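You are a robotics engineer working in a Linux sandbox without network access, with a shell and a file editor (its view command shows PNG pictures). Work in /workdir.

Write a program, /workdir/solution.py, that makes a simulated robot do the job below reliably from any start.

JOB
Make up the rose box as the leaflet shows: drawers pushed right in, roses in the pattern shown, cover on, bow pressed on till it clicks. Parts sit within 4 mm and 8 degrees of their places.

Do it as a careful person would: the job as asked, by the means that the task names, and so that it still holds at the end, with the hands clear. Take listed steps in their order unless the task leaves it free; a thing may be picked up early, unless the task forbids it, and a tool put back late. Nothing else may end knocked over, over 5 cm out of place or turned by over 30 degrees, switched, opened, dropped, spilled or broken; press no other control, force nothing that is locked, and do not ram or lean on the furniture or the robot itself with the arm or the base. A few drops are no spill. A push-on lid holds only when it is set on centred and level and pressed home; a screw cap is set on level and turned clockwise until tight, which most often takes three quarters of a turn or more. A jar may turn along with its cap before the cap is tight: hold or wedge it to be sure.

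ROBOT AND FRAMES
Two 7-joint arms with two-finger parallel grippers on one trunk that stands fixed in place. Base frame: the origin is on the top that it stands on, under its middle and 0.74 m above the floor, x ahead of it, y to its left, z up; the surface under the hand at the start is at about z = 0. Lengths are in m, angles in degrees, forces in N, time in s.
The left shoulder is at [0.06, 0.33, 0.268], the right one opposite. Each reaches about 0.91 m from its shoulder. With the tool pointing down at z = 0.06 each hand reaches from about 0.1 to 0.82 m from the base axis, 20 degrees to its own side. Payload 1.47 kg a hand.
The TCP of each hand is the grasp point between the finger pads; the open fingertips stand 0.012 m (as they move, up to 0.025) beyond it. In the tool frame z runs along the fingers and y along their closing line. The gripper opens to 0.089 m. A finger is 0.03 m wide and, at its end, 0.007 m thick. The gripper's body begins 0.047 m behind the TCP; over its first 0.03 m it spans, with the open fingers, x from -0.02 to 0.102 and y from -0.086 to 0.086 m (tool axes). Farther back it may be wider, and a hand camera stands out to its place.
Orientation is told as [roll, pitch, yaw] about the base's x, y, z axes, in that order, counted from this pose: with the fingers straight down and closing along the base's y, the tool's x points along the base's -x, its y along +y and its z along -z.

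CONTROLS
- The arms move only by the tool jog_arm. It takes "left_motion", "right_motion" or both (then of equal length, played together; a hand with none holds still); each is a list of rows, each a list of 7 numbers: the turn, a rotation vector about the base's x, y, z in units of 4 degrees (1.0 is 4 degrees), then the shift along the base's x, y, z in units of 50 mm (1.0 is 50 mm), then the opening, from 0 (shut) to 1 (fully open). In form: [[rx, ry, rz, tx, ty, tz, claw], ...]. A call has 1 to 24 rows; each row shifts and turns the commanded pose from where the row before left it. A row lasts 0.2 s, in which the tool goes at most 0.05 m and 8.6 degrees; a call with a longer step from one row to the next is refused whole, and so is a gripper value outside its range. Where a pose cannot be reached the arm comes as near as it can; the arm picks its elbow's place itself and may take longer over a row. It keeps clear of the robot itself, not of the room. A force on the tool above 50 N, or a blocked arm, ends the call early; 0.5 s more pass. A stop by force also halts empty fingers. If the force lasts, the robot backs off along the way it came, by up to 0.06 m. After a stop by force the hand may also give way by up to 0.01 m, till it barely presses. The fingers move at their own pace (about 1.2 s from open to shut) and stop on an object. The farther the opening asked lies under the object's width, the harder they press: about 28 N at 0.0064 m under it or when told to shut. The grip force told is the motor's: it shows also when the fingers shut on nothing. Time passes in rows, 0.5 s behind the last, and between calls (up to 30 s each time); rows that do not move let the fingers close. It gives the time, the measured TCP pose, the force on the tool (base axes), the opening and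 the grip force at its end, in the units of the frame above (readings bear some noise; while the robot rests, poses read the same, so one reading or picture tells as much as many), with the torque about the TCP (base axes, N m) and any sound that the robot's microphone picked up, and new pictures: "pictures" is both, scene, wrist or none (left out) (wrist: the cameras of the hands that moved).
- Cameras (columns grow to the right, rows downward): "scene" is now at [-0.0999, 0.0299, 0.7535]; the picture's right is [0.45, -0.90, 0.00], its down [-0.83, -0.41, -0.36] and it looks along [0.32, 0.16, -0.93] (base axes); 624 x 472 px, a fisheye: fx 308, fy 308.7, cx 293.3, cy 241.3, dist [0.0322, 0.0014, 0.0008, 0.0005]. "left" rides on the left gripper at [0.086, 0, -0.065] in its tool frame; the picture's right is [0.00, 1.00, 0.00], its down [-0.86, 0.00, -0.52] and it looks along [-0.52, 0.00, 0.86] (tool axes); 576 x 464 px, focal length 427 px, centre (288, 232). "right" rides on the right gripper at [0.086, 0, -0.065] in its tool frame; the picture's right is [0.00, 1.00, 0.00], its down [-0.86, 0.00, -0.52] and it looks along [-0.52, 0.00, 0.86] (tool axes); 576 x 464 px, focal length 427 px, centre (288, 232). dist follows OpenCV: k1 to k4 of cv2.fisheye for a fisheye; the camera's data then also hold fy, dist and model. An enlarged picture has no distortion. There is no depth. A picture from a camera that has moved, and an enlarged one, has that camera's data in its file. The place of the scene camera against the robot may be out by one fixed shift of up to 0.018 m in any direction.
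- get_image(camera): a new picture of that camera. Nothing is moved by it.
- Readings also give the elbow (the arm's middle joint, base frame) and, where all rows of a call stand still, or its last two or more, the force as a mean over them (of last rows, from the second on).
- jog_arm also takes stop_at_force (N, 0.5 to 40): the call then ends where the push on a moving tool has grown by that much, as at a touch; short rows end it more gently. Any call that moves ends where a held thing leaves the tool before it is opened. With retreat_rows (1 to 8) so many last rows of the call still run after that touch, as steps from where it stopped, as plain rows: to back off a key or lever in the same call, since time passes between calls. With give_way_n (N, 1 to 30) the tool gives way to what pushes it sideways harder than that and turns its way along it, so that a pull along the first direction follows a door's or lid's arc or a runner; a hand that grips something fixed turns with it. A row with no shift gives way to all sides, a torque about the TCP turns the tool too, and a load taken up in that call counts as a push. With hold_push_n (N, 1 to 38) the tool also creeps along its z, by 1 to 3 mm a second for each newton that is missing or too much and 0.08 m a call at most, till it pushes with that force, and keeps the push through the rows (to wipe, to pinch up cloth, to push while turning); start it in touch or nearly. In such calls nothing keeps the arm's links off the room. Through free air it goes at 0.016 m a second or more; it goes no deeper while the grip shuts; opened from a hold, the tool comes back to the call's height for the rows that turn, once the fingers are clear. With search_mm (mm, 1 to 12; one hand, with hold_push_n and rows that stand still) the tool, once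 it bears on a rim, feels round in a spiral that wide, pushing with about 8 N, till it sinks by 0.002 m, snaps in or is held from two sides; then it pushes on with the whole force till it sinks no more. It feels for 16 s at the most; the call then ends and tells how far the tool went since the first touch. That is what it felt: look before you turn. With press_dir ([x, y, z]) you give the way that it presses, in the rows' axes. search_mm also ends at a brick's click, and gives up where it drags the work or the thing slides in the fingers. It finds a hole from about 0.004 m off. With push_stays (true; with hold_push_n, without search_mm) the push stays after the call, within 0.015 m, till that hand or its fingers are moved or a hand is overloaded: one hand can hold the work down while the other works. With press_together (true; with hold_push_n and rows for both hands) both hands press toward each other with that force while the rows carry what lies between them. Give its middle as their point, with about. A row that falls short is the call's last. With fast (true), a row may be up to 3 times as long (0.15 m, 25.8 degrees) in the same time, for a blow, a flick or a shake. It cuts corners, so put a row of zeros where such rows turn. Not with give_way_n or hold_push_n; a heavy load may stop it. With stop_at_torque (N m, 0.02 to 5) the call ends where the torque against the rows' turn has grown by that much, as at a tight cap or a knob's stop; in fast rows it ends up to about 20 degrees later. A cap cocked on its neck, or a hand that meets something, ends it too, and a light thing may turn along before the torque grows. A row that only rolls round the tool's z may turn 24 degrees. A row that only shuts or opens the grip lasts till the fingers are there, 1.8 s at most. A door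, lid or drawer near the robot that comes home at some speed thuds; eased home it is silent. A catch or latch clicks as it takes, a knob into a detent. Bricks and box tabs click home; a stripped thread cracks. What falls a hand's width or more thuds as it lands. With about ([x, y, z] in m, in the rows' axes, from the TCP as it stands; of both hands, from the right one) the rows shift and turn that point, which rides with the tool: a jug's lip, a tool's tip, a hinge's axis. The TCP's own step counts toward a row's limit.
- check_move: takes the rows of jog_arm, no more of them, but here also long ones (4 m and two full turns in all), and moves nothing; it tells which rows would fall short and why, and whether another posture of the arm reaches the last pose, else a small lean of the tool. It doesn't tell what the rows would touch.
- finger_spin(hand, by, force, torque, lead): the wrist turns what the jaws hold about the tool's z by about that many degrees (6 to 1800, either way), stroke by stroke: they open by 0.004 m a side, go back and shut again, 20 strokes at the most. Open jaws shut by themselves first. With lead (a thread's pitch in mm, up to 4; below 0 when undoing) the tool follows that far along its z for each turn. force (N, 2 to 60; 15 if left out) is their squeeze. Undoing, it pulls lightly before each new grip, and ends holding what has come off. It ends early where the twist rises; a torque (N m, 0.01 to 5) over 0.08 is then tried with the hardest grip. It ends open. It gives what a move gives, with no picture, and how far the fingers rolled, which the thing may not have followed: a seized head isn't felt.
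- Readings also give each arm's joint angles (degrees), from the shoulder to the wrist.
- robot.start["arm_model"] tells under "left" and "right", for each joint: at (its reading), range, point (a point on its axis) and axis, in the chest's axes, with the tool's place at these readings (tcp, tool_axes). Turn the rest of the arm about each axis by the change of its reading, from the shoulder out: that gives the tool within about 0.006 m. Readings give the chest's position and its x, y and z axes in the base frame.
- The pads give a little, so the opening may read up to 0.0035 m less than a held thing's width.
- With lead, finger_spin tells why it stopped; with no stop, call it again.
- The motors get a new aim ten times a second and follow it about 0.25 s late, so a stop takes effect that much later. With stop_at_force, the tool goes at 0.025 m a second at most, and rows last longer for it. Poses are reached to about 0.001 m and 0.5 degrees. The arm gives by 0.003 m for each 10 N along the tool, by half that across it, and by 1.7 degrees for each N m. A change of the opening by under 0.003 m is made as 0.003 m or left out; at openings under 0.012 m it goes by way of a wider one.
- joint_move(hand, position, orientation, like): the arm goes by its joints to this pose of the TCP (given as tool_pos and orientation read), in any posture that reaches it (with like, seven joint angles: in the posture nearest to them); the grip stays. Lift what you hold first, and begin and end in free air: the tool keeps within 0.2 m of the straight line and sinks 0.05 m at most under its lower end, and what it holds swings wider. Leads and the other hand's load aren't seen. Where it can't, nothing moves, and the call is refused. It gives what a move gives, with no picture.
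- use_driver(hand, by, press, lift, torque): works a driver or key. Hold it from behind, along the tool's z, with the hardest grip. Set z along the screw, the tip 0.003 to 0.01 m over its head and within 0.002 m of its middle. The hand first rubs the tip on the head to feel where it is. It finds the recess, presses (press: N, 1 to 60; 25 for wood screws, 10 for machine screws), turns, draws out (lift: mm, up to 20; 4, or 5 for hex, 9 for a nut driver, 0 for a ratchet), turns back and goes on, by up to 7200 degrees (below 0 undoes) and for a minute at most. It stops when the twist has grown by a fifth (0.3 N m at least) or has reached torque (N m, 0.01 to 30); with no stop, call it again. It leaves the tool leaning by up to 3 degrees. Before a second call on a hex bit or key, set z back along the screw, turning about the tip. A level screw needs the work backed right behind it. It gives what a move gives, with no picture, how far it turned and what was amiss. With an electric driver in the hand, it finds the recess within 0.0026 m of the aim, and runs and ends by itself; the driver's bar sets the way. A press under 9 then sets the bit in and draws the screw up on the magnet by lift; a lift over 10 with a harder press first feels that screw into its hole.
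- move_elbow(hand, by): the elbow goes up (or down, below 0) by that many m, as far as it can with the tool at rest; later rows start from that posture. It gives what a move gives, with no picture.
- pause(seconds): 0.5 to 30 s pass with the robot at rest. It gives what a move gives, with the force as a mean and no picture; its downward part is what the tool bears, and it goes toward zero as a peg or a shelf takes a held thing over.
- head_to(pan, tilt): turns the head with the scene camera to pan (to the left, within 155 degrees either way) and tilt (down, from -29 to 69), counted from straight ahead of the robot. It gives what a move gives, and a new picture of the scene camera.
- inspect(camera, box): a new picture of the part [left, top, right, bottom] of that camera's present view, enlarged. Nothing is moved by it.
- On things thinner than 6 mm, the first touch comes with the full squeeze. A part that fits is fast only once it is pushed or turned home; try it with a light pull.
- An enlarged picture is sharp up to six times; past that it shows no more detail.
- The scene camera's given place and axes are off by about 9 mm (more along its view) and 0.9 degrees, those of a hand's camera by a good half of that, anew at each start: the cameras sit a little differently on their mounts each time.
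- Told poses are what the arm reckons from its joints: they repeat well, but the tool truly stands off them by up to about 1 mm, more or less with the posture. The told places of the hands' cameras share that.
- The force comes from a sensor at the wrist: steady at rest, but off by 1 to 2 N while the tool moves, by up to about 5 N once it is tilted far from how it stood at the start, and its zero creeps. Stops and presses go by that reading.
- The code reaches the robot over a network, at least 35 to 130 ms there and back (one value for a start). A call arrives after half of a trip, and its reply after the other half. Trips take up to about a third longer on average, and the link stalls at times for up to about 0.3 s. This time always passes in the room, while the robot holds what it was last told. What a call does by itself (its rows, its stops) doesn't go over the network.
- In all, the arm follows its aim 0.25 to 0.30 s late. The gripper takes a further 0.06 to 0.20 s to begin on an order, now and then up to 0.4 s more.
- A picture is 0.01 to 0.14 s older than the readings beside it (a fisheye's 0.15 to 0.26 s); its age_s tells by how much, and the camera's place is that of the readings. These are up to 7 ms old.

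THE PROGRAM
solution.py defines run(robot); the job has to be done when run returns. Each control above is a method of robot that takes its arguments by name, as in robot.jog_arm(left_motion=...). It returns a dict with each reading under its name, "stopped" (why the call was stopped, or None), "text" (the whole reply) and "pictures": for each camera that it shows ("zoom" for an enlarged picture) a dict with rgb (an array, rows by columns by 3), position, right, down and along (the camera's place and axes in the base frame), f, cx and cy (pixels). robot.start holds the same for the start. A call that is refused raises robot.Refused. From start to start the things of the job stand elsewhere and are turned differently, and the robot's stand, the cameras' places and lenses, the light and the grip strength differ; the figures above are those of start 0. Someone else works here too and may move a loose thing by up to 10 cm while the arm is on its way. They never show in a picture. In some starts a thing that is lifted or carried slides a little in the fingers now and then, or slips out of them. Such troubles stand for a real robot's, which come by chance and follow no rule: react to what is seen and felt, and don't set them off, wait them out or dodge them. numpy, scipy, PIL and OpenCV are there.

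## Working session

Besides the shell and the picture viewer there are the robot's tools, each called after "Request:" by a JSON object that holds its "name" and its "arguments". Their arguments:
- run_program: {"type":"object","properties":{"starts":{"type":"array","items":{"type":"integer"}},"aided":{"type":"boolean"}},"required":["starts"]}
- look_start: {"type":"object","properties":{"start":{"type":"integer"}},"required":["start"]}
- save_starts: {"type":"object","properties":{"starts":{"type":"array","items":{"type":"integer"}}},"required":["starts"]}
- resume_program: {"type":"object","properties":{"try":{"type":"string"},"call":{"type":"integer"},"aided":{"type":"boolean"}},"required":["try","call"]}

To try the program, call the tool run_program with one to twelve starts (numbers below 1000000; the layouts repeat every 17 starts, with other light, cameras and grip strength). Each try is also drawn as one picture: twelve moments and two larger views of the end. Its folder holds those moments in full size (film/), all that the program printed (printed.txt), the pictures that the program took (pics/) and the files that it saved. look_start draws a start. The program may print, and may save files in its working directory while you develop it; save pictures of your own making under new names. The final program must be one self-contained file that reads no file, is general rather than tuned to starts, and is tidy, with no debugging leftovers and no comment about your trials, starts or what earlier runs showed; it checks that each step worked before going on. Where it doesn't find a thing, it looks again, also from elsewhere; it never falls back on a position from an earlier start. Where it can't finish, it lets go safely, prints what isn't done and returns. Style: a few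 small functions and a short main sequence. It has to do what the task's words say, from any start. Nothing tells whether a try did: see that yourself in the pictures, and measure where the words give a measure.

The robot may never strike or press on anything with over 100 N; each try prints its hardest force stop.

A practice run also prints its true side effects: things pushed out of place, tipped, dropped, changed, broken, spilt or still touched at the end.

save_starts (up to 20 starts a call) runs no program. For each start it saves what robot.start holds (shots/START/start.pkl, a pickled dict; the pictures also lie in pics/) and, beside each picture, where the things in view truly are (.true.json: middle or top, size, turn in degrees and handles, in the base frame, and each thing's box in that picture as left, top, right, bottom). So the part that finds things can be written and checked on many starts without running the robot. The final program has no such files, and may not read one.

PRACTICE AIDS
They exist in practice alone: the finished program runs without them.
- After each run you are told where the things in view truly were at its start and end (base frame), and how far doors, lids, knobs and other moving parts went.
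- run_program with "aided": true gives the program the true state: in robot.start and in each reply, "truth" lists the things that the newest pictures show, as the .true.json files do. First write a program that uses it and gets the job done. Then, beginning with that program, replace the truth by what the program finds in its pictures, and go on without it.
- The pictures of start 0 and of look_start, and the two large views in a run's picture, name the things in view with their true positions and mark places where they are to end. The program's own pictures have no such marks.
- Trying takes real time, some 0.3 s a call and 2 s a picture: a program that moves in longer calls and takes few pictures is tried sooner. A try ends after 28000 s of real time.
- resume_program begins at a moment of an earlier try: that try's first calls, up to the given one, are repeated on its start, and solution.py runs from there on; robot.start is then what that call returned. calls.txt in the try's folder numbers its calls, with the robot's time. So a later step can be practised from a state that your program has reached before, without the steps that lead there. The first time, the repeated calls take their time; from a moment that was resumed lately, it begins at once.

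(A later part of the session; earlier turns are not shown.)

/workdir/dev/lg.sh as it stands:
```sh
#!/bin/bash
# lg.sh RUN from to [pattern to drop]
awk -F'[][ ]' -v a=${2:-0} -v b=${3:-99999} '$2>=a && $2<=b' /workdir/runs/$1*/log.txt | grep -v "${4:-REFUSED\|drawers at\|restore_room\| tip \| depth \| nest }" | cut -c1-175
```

Request:
{"name": "run_program", "arguments": {"starts": [19,25,41,34,42,32], "aided": true}}

```text
start 19: the program ran to its end; ended at 584 s after 390 calls; force stops 0; side effects: none; picture: runs/039_start19/film.png
truly, at the start (base frame, m): rose box middle [0.311, -0.097, 0.037], turned -89.0 degrees; soap drawer middle [0.493, -0.175, 0.015], turned -180.0 degrees; soap drawer middle [0.528, -0.34, 0.015], turned -178.0 degrees; soap rose middle [0.467, 0.242, 0.031], turned -55.0 degrees; soap rose middle [0.351, 0.111, 0.038], turned -99.0 degrees; soap rose middle [0.342, 0.054, 0.038], turned -99.0 degrees; soap rose middle [0.302, 0.177, 0.038], turned -99.0 degrees; soap rose middle [0.293, 0.12, 0.038], turned -99.0 degrees; soap rose middle [0.285, 0.062, 0.038], turned -99.0 degrees; soap rose middle [0.379, 0.269, 0.031], turned 111.0 degrees; soap rose middle [0.236, 0.128, 0.038], turned -99.0 degrees; soap rose middle [0.227, 0.071, 0.038], turned -99.0 degrees; soap rose middle [0.187, 0.194, 0.038], turned -99.0 degrees; soap rose middle [0.179, 0.137, 0.038], turned -99.0 degrees; soap rose middle [0.17, 0.08, 0.038], turned -99.0 degrees; clear cover middle [0.329, -0.316, 0.037], turned 2.0 degrees
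truly, at the end (base frame, m): rose box middle [0.326, -0.1, 0.037], turned -90.0 degrees; soap drawer middle [0.288, -0.051, 0.019], turned -90.0 degrees; soap drawer middle [0.289, -0.151, 0.019], turned -90.0 degrees; soap rose middle [0.375, -0.025, 0.078], turned -53.0 degrees; soap rose middle [0.376, -0.074, 0.078], turned -96.0 degrees; soap rose middle [0.376, -0.124, 0.078], turned -78.0 degrees; soap rose middle [0.326, -0.124, 0.078], turned -81.0 degrees; soap rose middle [0.325, -0.025, 0.078], turned -82.0 degrees; soap rose middle [0.326, -0.075, 0.078], turned -131.0 degrees; soap rose middle [0.376, -0.175, 0.078], turned 110.0 degrees; soap rose middle [0.326, -0.175, 0.078], turned -114.0 degrees; soap rose middle [0.275, -0.026, 0.078], turned -141.0 degrees; soap rose middle [0.276, -0.075, 0.078], turned -146.0 degrees; soap rose middle [0.276, -0.125, 0.078], turned -126.0 degrees; soap rose middle [0.277, -0.175, 0.078], turned -141.0 degrees; clear cover middle [0.326, -0.1, 0.103], turned 90.0 degrees
The rose box is made up.
[390] END real 576s cpu 37s

start 25: the program ran to its end; ended at 1258 s after 528 calls; force stops 0; side effects: none; picture: runs/039_start25/film.png
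truly, at the start (base frame, m): rose box middle [0.278, 0.308, 0.037], turned 7.0 degrees; soap drawer middle [0.419, 0.111, 0.015], turned 175.0 degrees; soap drawer middle [0.498, 0.082, 0.015], turned -180.0 degrees; soap rose middle [0.493, 0.61, 0.031], turned 123.0 degrees; soap rose middle [0.422, 0.553, 0.038], turned -90.0 degrees; soap rose middle [0.422, 0.318, 0.016], turned 118.0 degrees; soap rose middle [0.364, 0.611, 0.038], turned -90.0 degrees; soap rose middle [0.364, 0.553, 0.038], turned -90.0 degrees; soap rose middle [0.281, 0.714, 0.031], turned 172.0 degrees; soap rose middle [0.306, 0.553, 0.038], turned -90.0 degrees; soap rose middle [0.306, 0.495, 0.038], turned -90.0 degrees; soap rose middle [0.133, 0.64, 0.031], turned -32.0 degrees; soap rose middle [0.248, 0.553, 0.038], turned -90.0 degrees; clear cover middle [0.242, 0.103, 0.037], turned -5.0 degrees; dotted bow middle [0.467, 0.305, 0.015], turned 161.0 degrees; lilac tester bottle middle [0.315, -0.046, 0.037], turned -90.0 degrees
truly, at the end (base frame, m): rose box middle [0.244, 0.239, 0.037], turned -2.0 degrees; soap drawer middle [0.192, 0.204, 0.019], turned -2.0 degrees; soap drawer middle [0.292, 0.2, 0.019], turned -2.0 degrees; soap rose middle [0.582, 0.649, 0.031], turned 92.0 degrees; soap rose middle [0.421, 0.553, 0.038], turned -90.0 degrees; soap rose middle [0.27, 0.288, 0.078], turned 102.0 degrees; soap rose middle [0.363, 0.611, 0.038], turned -90.0 degrees; soap rose middle [0.363, 0.553, 0.038], turned -90.0 degrees; soap rose middle [0.363, 0.495, 0.038], turned -90.0 degrees; soap rose middle [0.281, 0.714, 0.031], turned 172.0 degrees; soap rose middle [0.221, 0.29, 0.078], turned -154.0 degrees; soap rose middle [0.305, 0.495, 0.038], turned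 -90.0 degrees; soap rose middle [0.32, 0.286, 0.078], turned -111.0 degrees; soap rose middle [0.246, 0.553, 0.038], turned -93.0 degrees; clear cover middle [0.45, 0.131, 0.037], turned 93.0 degrees; dotted bow middle [0.468, 0.304, 0.015], turned 162.0 degrees
Looking again: there is no room to put the cover down.
Looking again: a red rose had to be worked free.
Looking again: a red rose had to be worked free.
Looking again: a red rose had to be worked free.
Looking again: a red rose had to be worked free.
Looking again: a red rose had to be worked free.
Looking again: a red rose had to be worked free.
Looking again: a red rose had to be worked free.
Looking again: a red rose had to be worked free.
Not done: back row, middle row, front row, cover, bow.
[528] END real 2429s cpu 1466s

start 41: the program ran to its end; ended at 1224 s after 742 calls; force stops 0; side effects: none; picture: runs/039_start41/film.png
truly, at the start (base frame, m): rose box middle [0.296, 0.344, 0.037], turned 11.0 degrees; soap drawer middle [0.486, 0.244, 0.015], turned 170.0 degrees; soap drawer middle [0.426, 0.085, 0.015], turned -174.0 degrees; soap rose middle [0.422, 0.611, 0.038], turned -90.0 degrees; soap rose middle [0.422, 0.553, 0.038], turned -90.0 degrees; soap rose middle [0.422, 0.495, 0.038], turned -90.0 degrees; soap rose middle [0.417, 0.691, 0.031], turned 8.0 degrees; soap rose middle [0.364, 0.553, 0.038], turned -90.0 degrees; soap rose middle [0.306, 0.611, 0.038], turned -90.0 degrees; soap rose middle [0.306, 0.553, 0.038], turned -90.0 degrees; soap rose middle [0.306, 0.495, 0.038], turned -90.0 degrees; soap rose middle [0.271, 0.693, 0.031], turned 118.0 degrees; soap rose middle [0.087, 0.515, 0.031], turned -1.0 degrees; clear cover middle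 [0.225, 0.108, 0.037], turned -9.0 degrees; dotted bow middle [0.475, 0.384, 0.015], turned -105.0 degrees; header card middle [0.468, -0.115, 0.069], turned -90.0 degrees
truly, at the end (base frame, m): rose box middle [0.33, 0.4, 0.037], turned 25.0 degrees; soap drawer middle [0.391, 0.387, 0.019], turned 25.0 degrees; soap drawer middle [0.301, 0.344, 0.019], turned 25.0 degrees; soap rose middle [0.352, 0.41, 0.078], turned -100.0 degrees; soap rose middle [0.373, 0.365, 0.078], turned -123.0 degrees; soap rose middle [0.283, 0.324, 0.078], turned 126.0 degrees; soap rose middle [0.328, 0.344, 0.078], turned -80.0 degrees; soap rose middle [0.262, 0.369, 0.078], turned -115.0 degrees; soap rose middle [0.418, 0.386, 0.078], turned -80.0 degrees; soap rose middle [0.241, 0.414, 0.078], turned -39.0 degrees; soap rose middle [0.398, 0.432, 0.078], turned -83.0 degrees; soap rose middle [0.308, 0.39, 0.078], turned -95.0 degrees; soap rose middle [0.377, 0.476, 0.078], turned 172.0 degrees; soap rose middle [0.287, 0.435, 0.078], turned -37.0 degrees; soap rose middle [0.332, 0.456, 0.078], turned -22.0 degrees; clear cover middle [0.33, 0.4, 0.103], turned 25.0 degrees
Looking again: a drawer is not where it was.
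Looking again: the fingers met something above a drawer.
Looking again: the left hand has lost hold of the drawer.
Looking again: the fingers met something above a drawer.
Looking again: the fingers met something above a drawer.
Looking again: the fingers met something above a drawer.
Looking again: a drawer has missed its slot.
The rose box is made up.
[742] END real 1105s cpu 172s

start 34: the program ran to its end; ended at 832 s after 480 calls; force stops 0; side effects: none; picture: runs/039_start34/film.png
truly, at the start (base frame, m): rose box middle [0.251, -0.096, 0.037], turned 9.0 degrees; soap drawer middle [0.429, -0.132, 0.015], turned -175.0 degrees; soap drawer middle [0.508, -0.316, 0.015], turned -174.0 degrees; soap rose middle [0.391, 0.299, 0.031], turned 35.0 degrees; soap rose middle [0.34, 0.134, 0.038], turned -95.0 degrees; soap rose middle [0.335, 0.077, 0.038], turned -95.0 degrees; soap rose middle [0.288, 0.197, 0.038], turned -95.0 degrees; soap rose middle [0.283, 0.14, 0.038], turned -95.0 degrees; soap rose middle [0.277, 0.082, 0.038], turned -95.0 degrees; soap rose middle [0.239, 0.381, 0.016], turned -13.0 degrees; soap rose middle [0.225, 0.145, 0.038], turned -95.0 degrees; soap rose middle [0.219, 0.087, 0.038], turned -95.0 degrees; soap rose middle [0.306, 0.283, 0.031], turned -19.0 degrees; soap rose middle [0.167, 0.15, 0.038], turned -95.0 degrees; soap rose middle [0.162, 0.093, 0.038], turned -95.0 degrees; clear cover middle [0.302, -0.296, 0.037], turned -1.0 degrees
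truly, at the end (base frame, m): rose box middle [0.255, -0.086, 0.037], turned 8.0 degrees; soap rose middle [0.28, -0.082, 0.078], turned 74.0 degrees; soap rose middle [0.329, -0.075, 0.078], turned -133.0 degrees; soap rose middle [0.188, -0.146, 0.078], turned -59.0 degrees; soap rose middle [0.238, -0.139, 0.078], turned -128.0 degrees; soap rose middle [0.223, -0.04, 0.078], turned -103.0 degrees; soap rose middle [0.272, -0.033, 0.078], turned -54.0 degrees; soap rose middle [0.173, -0.047, 0.078], turned -140.0 degrees; soap rose middle [0.181, -0.097, 0.078], turned -132.0 degrees; soap rose middle [0.23, -0.089, 0.078], turned 87.0 degrees; soap rose middle [0.321, -0.025, 0.078], turned -22.0 degrees; soap rose middle [0.286, -0.132, 0.078], turned -98.0 degrees; soap rose middle [0.336, -0.124, 0.078], turned -88.0 degrees; clear cover middle [0.254, -0.085, 0.103], turned 8.0 degrees; dotted bow middle [0.254, -0.085, 0.135], turned 47.0 degrees; header card middle [0.468, -0.515, 0.069], turned -90.0 degrees
Looking again: a rose sits askew in the fingers.
The rose box is made up.
[480] END real 767s cpu 68s

start 42: the program ran to its end; ended at 989 s after 579 calls; force stops 0; side effects: none; picture: runs/039_start42/film.png
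truly, at the start (base frame, m): rose box middle [0.278, 0.308, 0.037], turned 7.0 degrees; soap drawer middle [0.419, 0.111, 0.015], turned 175.0 degrees; soap drawer middle [0.498, 0.082, 0.015], turned -180.0 degrees; soap rose middle [0.493, 0.61, 0.031], turned 123.0 degrees; soap rose middle [0.422, 0.553, 0.038], turned -90.0 degrees; soap rose middle [0.422, 0.318, 0.016], turned 118.0 degrees; soap rose middle [0.364, 0.611, 0.038], turned -90.0 degrees; soap rose middle [0.364, 0.553, 0.038], turned -90.0 degrees; soap rose middle [0.364, 0.495, 0.038], turned -90.0 degrees; soap rose middle [0.306, 0.553, 0.038], turned -90.0 degrees; soap rose middle [0.306, 0.495, 0.038], turned -90.0 degrees; soap rose middle [0.248, 0.553, 0.038], turned -90.0 degrees; clear cover middle [0.242, 0.103, 0.037], turned -5.0 degrees; dotted bow middle [0.467, 0.305, 0.015], turned 161.0 degrees; rose carrier middle [0.335, 0.553, 0.017], turned -90.0 degrees; rose tester bottle middle [0.361, -0.046, 0.037], turned -90.0 degrees
truly, at the end (base frame, m): rose box middle [0.28, 0.304, 0.037], turned 5.0 degrees; soap drawer middle [0.334, 0.272, 0.019], turned 5.0 degrees; soap drawer middle [0.234, 0.263, 0.019], turned 5.0 degrees; soap rose middle [0.201, 0.347, 0.078], turned 63.0 degrees; soap rose middle [0.309, 0.257, 0.078], turned -100.0 degrees; soap rose middle [0.3, 0.356, 0.078], turned 147.0 degrees; soap rose middle [0.259, 0.253, 0.078], turned -176.0 degrees; soap rose middle [0.206, 0.297, 0.078], turned -147.0 degrees; soap rose middle [0.21, 0.248, 0.078], turned 110.0 degrees; soap rose middle [0.305, 0.306, 0.078], turned 101.0 degrees; soap rose middle [0.355, 0.31, 0.078], turned -131.0 degrees; soap rose middle [0.36, 0.261, 0.078], turned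 -85.0 degrees; soap rose middle [0.35, 0.36, 0.078], turned 3.0 degrees; soap rose middle [0.251, 0.352, 0.078], turned -146.0 degrees; soap rose middle [0.255, 0.302, 0.078], turned -133.0 degrees; clear cover middle [0.281, 0.305, 0.103], turned 5.0 degrees
Looking again: the left hand has lost hold of the drawer.
Looking again: the fingers met something above a purple rose.
Looking again: the left arm was held up.
The rose box is made up.
[579] END real 1155s cpu 346s

start 32: the program ran to its end; ended at 809 s after 514 calls; force stops 0; side effects: none; picture: runs/039_start32/film.png
truly, at the start (base frame, m): rose box middle [0.326, 0.238, 0.037], turned -88.0 degrees; soap drawer middle [0.484, 0.134, 0.015], turned -8.0 degrees; soap drawer middle [0.459, -0.021, 0.015], turned -165.0 degrees; soap rose middle [0.52, 0.575, 0.031], turned -14.0 degrees; soap rose middle [0.452, 0.448, 0.038], turned -91.0 degrees; soap rose middle [0.451, 0.39, 0.038], turned -91.0 degrees; soap rose middle [0.395, 0.507, 0.038], turned -91.0 degrees; soap rose middle [0.394, 0.449, 0.038], turned -91.0 degrees; soap rose middle [0.393, 0.391, 0.038], turned -91.0 degrees; soap rose middle [0.375, 0.581, 0.031], turned 94.0 degrees; soap rose middle [0.336, 0.45, 0.038], turned -91.0 degrees; soap rose middle [0.335, 0.392, 0.038], turned -91.0 degrees; soap rose middle [0.278, 0.451, 0.038], turned -91.0 degrees; clear cover middle [0.216, 0.008, 0.037], turned -8.0 degrees; dotted bow middle [0.481, 0.301, 0.015], turned -85.0 degrees; header card middle [0.468, -0.215, 0.069], turned -90.0 degrees
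truly, at the end (base frame, m): rose box middle [0.341, 0.233, 0.037], turned -89.0 degrees; soap drawer middle [0.303, 0.282, 0.019], turned -89.0 degrees; soap drawer middle [0.303, 0.183, 0.019], turned -89.0 degrees; soap rose middle [0.392, 0.158, 0.078], turned -13.0 degrees; soap rose middle [0.342, 0.158, 0.078], turned -90.0 degrees; soap rose middle [0.291, 0.157, 0.078], turned -105.0 degrees; soap rose middle [0.291, 0.257, 0.078], turned -150.0 degrees; soap rose middle [0.34, 0.308, 0.078], turned -90.0 degrees; soap rose middle [0.29, 0.308, 0.078], turned -104.0 degrees; soap rose middle [0.39, 0.308, 0.078], turned 95.0 degrees; soap rose middle [0.391, 0.258, 0.078], turned -75.0 degrees; soap rose middle [0.34, 0.258, 0.078], turned -89.0 degrees; soap rose middle [0.341, 0.208, 0.078], turned -161.0 degrees; soap rose middle [0.291, 0.208, 0.078], turned -166.0 degrees; soap rose middle [0.391, 0.209, 0.078], turned 6.0 degrees; clear cover middle [0.342, 0.234, 0.103], turned -89.0 degrees
Looking again: the box has been moved.
Looking again: no white rose is to be seen.
The rose box is made up.
[514] END real 787s cpu 73s
```

```bash
cd /workdir/dev; bash lg.sh 039_start25 0 400 | grep -v "planted\|== fetch\|check_box" | cut -c1-150 | head -36; awk -F'[][ ]' '$2>=55 && $2<=66' ../runs/039_start25/log.txt | grep REFUSED | cut -c1-260 | head -3
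```

```text
[62 99s] surveyed walls [0.71, 0.86, 2.0] missing {} real 90s
[62 99s] == make_room real 90 cpu 14
[62 99s] room 5.0 [0. 0. 0.] [cover(0.243,0.100,0.000 y-7 s0.47)<1.1,-2.5 -2.0>] left 1
[62 99s] set aside cover(0.243,0.100,0.000 y-7 s0.47)<1.1,-2.5 -2.0> left [ 0.15 -0.15  0.  ] 3.8 166
[66 134s] hover cover(0.242,0.103,0.000 y-7 s0.52)<0.4,-0.3 -2.2> [0.0022 0.0027 0.    ] 0.94
[71 142s] TROUBLE there is no room to put the cover down | unload:1613 < set_aside:1602 < clear_away:2004 < <genexpr>:2019
[90 182s] surveyed walls [0.71, 0.86, 2.0] missing {} real 387s
[90 182s] == make_room real 387 cpu 180
[90 182s] room 5.8 [-0.045 -0.09   0.   ] [] right 18
[99 211s]    text: stopped in row 3 (right hand): the held thing left the tool; the commanded pose is now the measured one
[120 248s] plan drawer(0.419,0.105,0.000 y175 s0.64)<0.5,0.2 0.2> right 12 3.9 180
[126 256s] hover drawer(0.419,0.105,0.000 y175 s0.69)<0.0,0.6 0.2> [-0.0008  0.0003  0.    ] 0.54
[144 289s] drawer out 0.0414 -0.0
[155 310s] drawer out -0.0006 0.0009
[155 310s] plan drawer(0.499,0.075,0.000 y-180 s0.64)<0.8,-0.5 0.0> right 13 3.0 180
[161 318s] hover drawer(0.499,0.075,0.000 y-180 s0.71)<1.5,-0.2 0.0> [ 0.     -0.0005  0.    ] 0.5
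[178 350s] drawer out 0.0428 -0.0006
[188 370s] drawer out -0.001 -0.0021
[196 393s] plan purple(0.425,0.333,0.019 y84 t80 s0.75)<1.2,0.9 t80> left 2 2.7 140
[201 400s] hover purple(0.422,0.333,0.019 y84 t80 s0.63)<-1.8,0.3 t80> [0.0001 0.0006 0.    ] 0.62
[214 423s] plan red(0.134,0.642,0.046 y0 s0.50)<0.9,2.0 t0> left 3 1.5 180
[219 432s] hover red(0.131,0.640,0.046 y0 s0.87)<-1.6,-0.0 t0> [-0.0008  0.0001  0.    ] 0.8
[232 450s] plan white(0.304,0.556,0.053 y0 s0.42)<-1.6,3.2 t0> left 1 4.1 165
[237 465s] hover white(0.304,0.553,0.053 y0 s0.76)<-1.8,-0.0 t0> [-0.0004  0.0006  0.    ] 0.63
[256 492s] nudge red(0.494,0.612,0.046 y0 s0.50)<1.4,1.7 t0> [0.035 0.02  0.   ] 6
[259 531s] TROUBLE a red rose had to be worked free | work_free:2039 < fetch:2091 < complete:2107
[292 586s] surveyed walls [0.71, 0.86, 2.0] missing {} real 994s
[292 586s] nudge red(0.495,0.613,0.046 y0 s0.88)<2.1,2.7 t0> [0.035 0.02  0.   ] 6
[295 626s] TROUBLE a red rose had to be worked free | work_free:2039 < fetch:2091 < complete:2107
[328 684s] surveyed walls [0.71, 0.86, 2.0] missing {} real 1200s
[328 684s] nudge red(0.494,0.612,0.046 y0 s0.87)<1.5,2.4 t0> [0.035 0.02  0.   ] 6
[332 726s] TROUBLE a red rose had to be worked free | work_free:2039 < fetch:2091 < complete:2107
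[367 790s] surveyed walls [0.71, 0.86, 2.0] missing {} real 1401s
[367 790s] nudge red(0.596,0.652,0.019 y-128 t180 s0.71)<0.2,0.1 t180> [ 0.032 -0.025  0.   ] 6
[371 833s] TROUBLE a red rose had to be worked free | work_free:2039 < fetch:2091 < complete:2107
```

```bash
cd /workdir/dev; bash lg.sh 039_start41 0 460 | grep -v "planted\|== fetch\|== make\|check_box\|surveyed" | cut -c1-140 | head -48
```

```text
[53 89s] room 4.4 [0. 0. 0.] [cover(0.226,0.108,0.000 y-9 s0.52)<1.4,-0.2 -0.2>] left 1
[53 89s] set aside cover(0.226,0.108,0.000 y-9 s0.52)<1.4,-0.2 -0.2> right [0.17 0.07 0.  ] 1.7 180
[59 113s] hover cover(0.225,0.107,0.000 y-9 s0.33)<0.2,-0.5 -0.2> [0.0013 0.0002 0.    ] 0.83
[69 133s] plan drawer(0.486,0.237,0.000 y170 s0.61)<0.7,-0.3 0.0> left 13 2.2 180
[77 145s] hover drawer(0.486,0.237,0.000 y170 s0.69)<1.2,-0.8 0.0> [-0.0165 -0.0049  0.    ] 0.12
[77 145s] TROUBLE a drawer is not where it was | hover:1516 < take:1521 < fetch:2085
[107 190s] room 1.4 [0. 0. 0.] [] left 1
[107 190s] plan drawer(0.455,0.236,0.000 y171 s0.57)<0.9,0.3 -0.4> left 13 4.8 168
[113 200s] hover drawer(0.455,0.235,0.000 y171 s0.70)<0.7,-0.6 -0.4> [-0.0005  0.0002  0.    ] 0.51
[116 204s] TROUBLE the fingers met something above a drawer | take:1530 < fetch:2085 < complete:2107
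[148 254s] room 1.2 [0. 0. 0.] [] left 1
[148 254s] plan drawer(0.427,0.078,0.000 y-174 s0.57)<0.8,-0.5 0.4> left 12 3.5 180
[154 266s] hover drawer(0.428,0.078,0.000 y-174 s0.71)<1.3,-0.8 0.4> [0.0004 0.0004 0.    ] 0.5
[171 297s] drawer out 0.0419 -0.0001
[183 323s] drawer out -0.0005 0.0012
[183 323s] plan drawer(0.455,0.236,0.000 y171 s0.59)<1.0,0.1 0.6> left 13 5.5 168
[191 334s] hover drawer(0.456,0.235,0.000 y171 s0.70)<1.9,-0.3 0.6> [ 0.0003 -0.      0.    ] 0.49
[196 342s]    text: stopped in row 5 (left hand): the held thing left the tool; the commanded pose is now the measured one
[196 342s] TROUBLE the left hand has lost hold of the drawer | call:849 < jog:866 < go:880 < take:1539
[226 387s] room 0.1 [0. 0. 0.] [] left 1
[226 387s] plan drawer(0.454,0.235,0.000 y171 s0.62)<0.3,0.1 0.2> left 13 5.9 180
[232 397s] hover drawer(0.454,0.235,0.000 y171 s0.66)<0.4,0.2 -0.4> [-0.0005  0.0001  0.    ] 0.49
[235 401s] TROUBLE the fingers met something above a drawer | take:1530 < fetch:2085 < complete:2107
[265 445s] room -0.1 [0. 0. 0.] [] left 1
[265 445s] set aside drawer(0.460,0.230,0.000 y165 s0.60)<0.5,-0.3 0.2> right [0.33 0.13 0.  ] 5.5 168
[271 458s] hover drawer(0.459,0.231,0.000 y165 s0.74)<-0.7,0.2 -0.4> [-0.      0.0003  0.    ] 0.5
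[274 462s] TROUBLE the fingers met something above a drawer | take:1530 < set_aside:1601 < fetch:2079
[305 508s] room 0.5 [0. 0. 0.] [] left 1
[305 508s] set aside drawer(0.460,0.231,0.000 y165 s0.63)<0.4,0.3 0.4> right [0.43 0.07 0.  ] 7.7 168
[311 525s] hover drawer(0.459,0.231,0.000 y165 s0.77)<-0.6,-0.2 -0.2> [-0.     -0.0001  0.    ] 0.44
[314 528s] TROUBLE the fingers met something above a drawer | take:1530 < set_aside:1601 < fetch:2079
[345 577s] room -0.1 [0. 0. 0.] [] left 1
[345 577s] set aside drawer(0.460,0.231,0.000 y165 s0.64)<0.6,0.3 -0.2> left [0.43 0.07 0.  ] 7.9 156
[349 587s] hover drawer(0.461,0.231,0.000 y165 s0.69)<1.4,0.2 0.4> [ 0.0008 -0.0001  0.    ] 0.47
[359 606s] plan drawer(0.430,0.070,0.000 y-90 s0.00)<0.5,0.0 0.0> left 13 1.5 180
[366 614s] hover drawer(0.432,0.070,0.000 y-90 s0.72)<1.1,0.3 0.0> [-0.0009  0.      0.    ] 0.5
[383 644s] drawer out 0.1002 -0.0012
[383 644s] TROUBLE a drawer has missed its slot | note_drawer:1702 < fit_drawer:1736 < fit:2062 < fetch:2085
[427 726s] room -0.2 [0. 0. 0.] [] left 1
[427 726s] plan drawer(0.435,0.300,0.000 y25 s0.61)<1.5,-0.3 0.8> left 13 1.7 180
[433 737s] hover drawer(0.435,0.300,0.000 y25 s0.70)<1.9,0.2 0.8> [ 0.     -0.0002  0.    ] 0.62
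[450 766s] drawer out 0.0434 0.0004
[460 785s] drawer out 0.0001 -0.0009
[460 785s] plan white(0.087,0.515,0.046 y0 s0.87)<-0.5,0.1 t0> left 1 2.0 150
```

```bash
cd /workdir && wc -l src/* && cat src/00_head.py src/10_geometry.py
```

```text
    55 src/00_head.py
   166 src/10_geometry.py
   143 src/15_camera.py
   305 src/16_things.py
    97 src/17_table.py
   368 src/20_arm.py
   228 src/30_survey.py
   286 src/40_handling.py
   260 src/50_fitting.py
   144 src/60_room.py
   114 src/90_main.py
  2166 total
"""Make up the rose box: drawers in, roses in the leaflet's pattern, cover on, bow clicked on.

Lengths are in metres and angles in degrees. A thing's yaw turns its own axes about the base's z;
the box has its long side along its own x and its drawer slots toward its own -y.
"""
from collections import Counter
from copy import copy
from dataclasses import dataclass, field, replace
from functools import lru_cache
from heapq import heappop, heappush
from itertools import islice, product

import cv2
import numpy as np
from scipy import ndimage, optimize
from scipy.spatial.transform import Rotation

# The leaflet's pattern from above, back row first, with the drawers toward the viewer.
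PATTERN = [["red", "white", "purple", "red"],
           ["white", "purple", "red", "white"],
           ["purple", "red", "white", "purple"]]

# The parts.
BOX_HALF, FOAM_HALF, RIM_Z, FOAM_Z = np.array([0.106, 0.081]), np.array([0.102, 0.077]), 0.066, 0.074
HOLES = np.array([[x, y, FOAM_Z] for y in (0.05, 0, -0.05) for x in (-0.075, -0.025, 0.025, 0.075)])
SLOTS_X, SLOT_Z = (-0.05, 0.05), 0.003
DRAWER_HALF, DRAWER_Z, KNOB = np.array([0.028, 0.05]), 0.029, 0.013
HEAD_RADIUS, HEAD_TO_TOP, HEAD_TO_TIP = 0.02, 0.0165, 0.046
COVER_Z, PEG_Z, BOW_RADIUS, BOW_Z = 0.0535, 0.074, 0.036, 0.03
RACK_HALF, RACK_Z, STEM = np.array([0.08, 0.109]), 0.034, 0.027

# The sixteen seats in the box: what goes there, and where in the box's axes. The roses' are numbered as the holes.
SEATS = [(colour, hole + [0, 0, HEAD_TO_TIP - STEM]) for colour, hole in zip(sum(PATTERN, []), HOLES)]
SEATS += [("drawer", (x, DRAWER_HALF[1] - BOX_HALF[1], SLOT_Z)) for x in SLOTS_X]
SEATS += [("cover", (0, 0, RIM_Z)), ("bow", (0, 0, RIM_Z + COVER_Z))]
COVER, BOW = 14, 15
STAGES = {"drawers": (12, 13), "back row": range(4), "middle row": range(4, 8), "front row": range(8, 12),
          "cover": (COVER,), "bow": (BOW,)}

# The robot.
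SHOULDER = {"left": np.array([0.06, 0.33, 0.268]), "right": np.array([0.06, -0.33, 0.268])}
JOINT_SIGN = {"left": np.array([-1, 1, -1, 1, -1, 1, -1]), "right": np.ones(7)}
JOINT_RANGE = np.array([[-135, -75, -105, 3, -110, -45, -170], [135, 112, 105, 177, 110, 165, 170]])  # as used
UPPER_ARM, FOREARM = np.array([0.0525, 0, 0.293]), np.array([-0.0775, 0, 0.3425])
WRIST = np.array([-0.076, 0, 0.2468])
CAMERA_PLACE, CAMERA_TILT = np.array([0.086, 0, -0.065]), 31.0
FULL_GAP, FINGER_HALF = 0.0888, 0.015
LEAST_ROOM = 0.485  # that the shoulders need to each side; no wall stands nearer
WORST_COST = 9.0  # moves that cost more are not made
UP = np.array([0, 0, 1.0])
MIDDLE = np.array([0.33, 0.18, 0])  # of the part of the table that is searched


class Trouble(Exception):
    """A step did not work out."""


# ---------------------------------------------------------------- geometry

def norm(v):
    return np.linalg.norm(v, axis=-1)


def unit(v):
    return v / np.maximum(norm(v), 1e-12)[..., None]


def wrap(angle, period=360):
    return (angle + period / 2) % period - period / 2


def heading(v):
    return np.degrees(np.arctan2(v[1], v[0]))


def at_height(point, z):
    return np.array([point[0], point[1], z])


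def turn(axes, *angles):
    """Rotation matrices from Euler angles, each a number or an array."""
    angles = np.stack(np.broadcast_arrays(*angles), -1)
    matrices = Rotation.from_euler(axes, angles.reshape(-1, len(axes)), degrees=True).as_matrix()
    return matrices.reshape(angles.shape[:-1] + (3, 3))


def turning(direction, other):
    """The least turn that takes one direction to another."""
    return Rotation.align_vectors(other, direction)[0].as_matrix()


def tool_axes(yaw, lean=0.0):
    """Fingers down, camera opposite to yaw; a positive lean moves the hand's body toward yaw."""
    return turn("ZY", yaw, lean) @ np.diag([-1.0, 1, -1])


def lattice(half, step):
    """Points that fill a rectangle round the origin, its edges included."""
    xs, ys = (np.linspace(-h, h, int(np.ceil(2 * h / step)) + 1) for h in half)
    return np.array([[x, y, 0] for x in xs for y in ys])


def forward(side, joints):
    """Elbow, wrist, TCP and tool axes for rows of joint angles."""
    q = np.atleast_2d(joints) * JOINT_SIGN[side]
    upper = turn("ZYZ", *q[:, :3].T)
    fore = upper @ turn("Y", q[:, 3])
    last = fore @ turn("ZY", *q[:, 4:6].T)
    elbow = SHOULDER[side] + upper @ UPPER_ARM
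    wrist = elbow + fore @ FOREARM
    return elbow, wrist, wrist + last @ WRIST, last @ turn("Z", q[:, 6] + 180)


def inverse(side, pos, axes):
    """Rows of joint angles that reach a pose: closed form, for each of many angles of the last joint."""
    roll = np.repeat(np.arange(-170, 171, 2.0), 2)
    last = axes @ turn("Z", 180 - roll)
    span = pos - last @ WRIST - SHOULDER[side]
    bend = (norm(span) ** 2 - norm(UPPER_ARM) ** 2 - norm(FOREARM) ** 2) / (2 * norm(UPPER_ARM) * norm(FOREARM))
    elbow = np.degrees(np.arccos(bend.clip(-1, 1)) + np.arctan2(*UPPER_ARM[::2]) - np.arctan2(*FOREARM[::2]))
    slant = np.degrees(np.arctan2(*(UPPER_ARM + turn("Y", elbow) @ FOREARM).T[::2]))
    along, hinge = unit(span), last[:, :, 1]
    share = (along * hinge).sum(1)
    across = hinge - share[:, None] * along
    cos = -share / np.tan(np.radians(elbow - slant)) / np.maximum(norm(across), 1e-9)
    sin = np.resize([1, -1], len(roll)) * np.sqrt((1 - cos ** 2).clip(0))
    inward = unit(cos[:, None] * unit(across) + sin[:, None] * np.cross(along, unit(across)))
    upper = np.stack([inward, np.cross(along, inward), along], -1) @ turn("Y", -slant)
    rest = (upper @ turn("Y", elbow)).transpose(0, 2, 1) @ last
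    q = np.degrees([np.arctan2(upper[:, 1, 2], upper[:, 0, 2]), np.arccos(upper[:, 2, 2].clip(-1, 1)),
                    np.arctan2(upper[:, 2, 1], -upper[:, 2, 0]), np.radians(elbow),
                    np.arctan2(-rest[:, 0, 1], rest[:, 1, 1]), np.arctan2(-rest[:, 2, 0], rest[:, 2, 2]),
                    np.radians(roll)]).T[(abs(bend) < 1) & (abs(cos) < 1)]
    q = wrap(np.r_[q, q * [1, -1, 1, 1, 1, 1, 1] + [180, 0, 180, 0, 0, 0, 0]] * JOINT_SIGN[side])
    return q[((q > JOINT_RANGE[0]) & (q < JOINT_RANGE[1])).all(1)]


def follow(side, joints, pos, axes):
    """The postures on the straight way to a pose, if the joints turn as little as they can."""
    way = [joints]
    for steps_left in (5, 4, 3, 2, 1):
        _, _, places, frames = forward(side, way[-1] + np.r_[np.zeros((1, 7)), 0.01 * np.eye(7)])
        places, frames = np.r_[places, [pos]], np.r_[frames, [axes]]
        changes = np.c_[places - places[0], Rotation.from_matrix(frames @ frames[0].T).as_rotvec()]
        way.append(way[-1] + 0.01 * np.linalg.pinv(changes[1:8].T) @ changes[8] / steps_left)
    return np.array(way)


def finger_reach(gap):
    """How far the fingertips stand beyond the TCP."""
    return np.sqrt(0.055 ** 2 - (gap / 2 - 0.009) ** 2) - 0.03


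@lru_cache
def hand_balls(gap):
    """The hand as balls (x, y, z, radius) in its tool axes."""
    tip = finger_reach(gap)
    balls = [(0, 0, -0.068, 0.021), (-0.038, 0, -0.1, 0.024), (0.06, 0, -0.11, 0.012),
             (0, 0, -0.175, 0.044), (0, 0, -0.25, 0.055)]
    for s in (-1, 1):
        balls += [(x, s * (gap / 2 + 0.003), tip - 0.003, 0.003) for x in (-0.012, 0, 0.012)]
        balls += [(x, s * (gap / 2 + 0.006), tip - 0.022, 0.006) for x in (-0.009, 0.009)]
        balls += [(0, s * (gap / 2 + 0.012), tip - 0.048, 0.015), (0, s * (gap / 2 + 0.03), -0.055, 0.017),
                  (0, s * 0.03, -0.068, 0.021), (0, s * 0.018, -0.115, 0.038), (0.092, s * 0.008, -0.085, 0.02)]
    return np.array(balls)


def placed(balls, pos, axes):
    """Balls given in tool axes, in the base frame (for one pose or for rows of poses)."""
    centres = np.expand_dims(pos, -2) + balls[:, :3] @ np.swapaxes(axes, -1, -2)
    return np.concatenate([centres, np.broadcast_to(balls[:, 3:], centres.shape[:-1] + (1,))], -1)


def arm_balls(side, joints):
    """Upper arm (first four), forearm and wrist as a chain of balls, for rows of joint angles."""
    q = np.atleast_2d(joints) * JOINT_SIGN[side]
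    upper = turn("ZYZ", *q[:, :3].T)
    shoulder = placed(np.array([[0, 0, 0, 0.06], [0, -0.07, 0, 0.06]]), SHOULDER[side], turn("Z", q[:, 0]))
    middle = placed(np.array([[0, 0, 0.16, 0.06], [*UPPER_ARM, 0.07]]), SHOULDER[side], upper)
    fore = np.array([[0, 0.088, 0, 0.05], [-0.07, 0.08, 0.09, 0.05], [-0.0775, 0, 0.13, 0.06],
                     [-0.0775, 0, 0.24, 0.06], [*FOREARM, 0.075]])
    return np.concatenate([shoulder, middle, placed(fore, middle[:, 1, :3], upper @ turn("Y", q[:, 3]))], 1)


def ball_gaps(a, b):
    """Least distance between two sets of balls (the leading axes broadcast)."""
    a, b = a[..., :, None, :], b[..., None, :, :]
    return (norm(a[..., :3] - b[..., :3]) - a[..., 3] - b[..., 3]).min((-1, -2))


@dataclass(eq=False)
class Block:
    """A solid: a cuboid with half sizes, grown by a radius."""
    centre: np.ndarray
    half: tuple
    axes: np.ndarray = field(default_factory=lambda: np.eye(3))
    radius: float = 0.0

    def distance(self, points):
        out = abs((points - self.centre) @ self.axes) - self.half
        return norm(out.clip(0)) + out.max(-1).clip(None, 0) - self.radius

    def corners(self):
        """Balls whose hull is the solid's part above the table."""
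        points = self.centre + np.array(list(product((-1, 1), repeat=3))) * self.half @ self.axes.T
        return np.c_[points[:, :2], points[:, 2].clip(0), np.full(8, self.radius)]


def clearance(balls, solids):
    """Distance of each ball to the nearest of the solids."""
    gaps = [solid.distance(balls[..., :3]) for solid in solids]
    return np.min(gaps + [np.ones(balls.shape[:-1])], axis=0) - balls[..., 3]


MAST = [Block(np.array([0, 0, 0.4]), (0.015, 0.015, 0.4), radius=0.015),
        Block(np.array([0, 0, 0]), (0, 0, 0), radius=0.058),
        Block(np.array([0.035, 0, 0.07]), (0.05, 0.03, 0.03))]
COLUMNS = [Block(at_height(shoulder, z), (0, 0, z), radius=radius)
           for shoulder in SHOULDER.values() for z, radius in ((0, 0.068), (0.13, 0.056))]
STAND = MAST + COLUMNS
BEHIND = Block(np.array([-1, 0, 0]), (0.97, 0, 2), radius=0.09)  # the hands stay away from the mast and what is behind it
```

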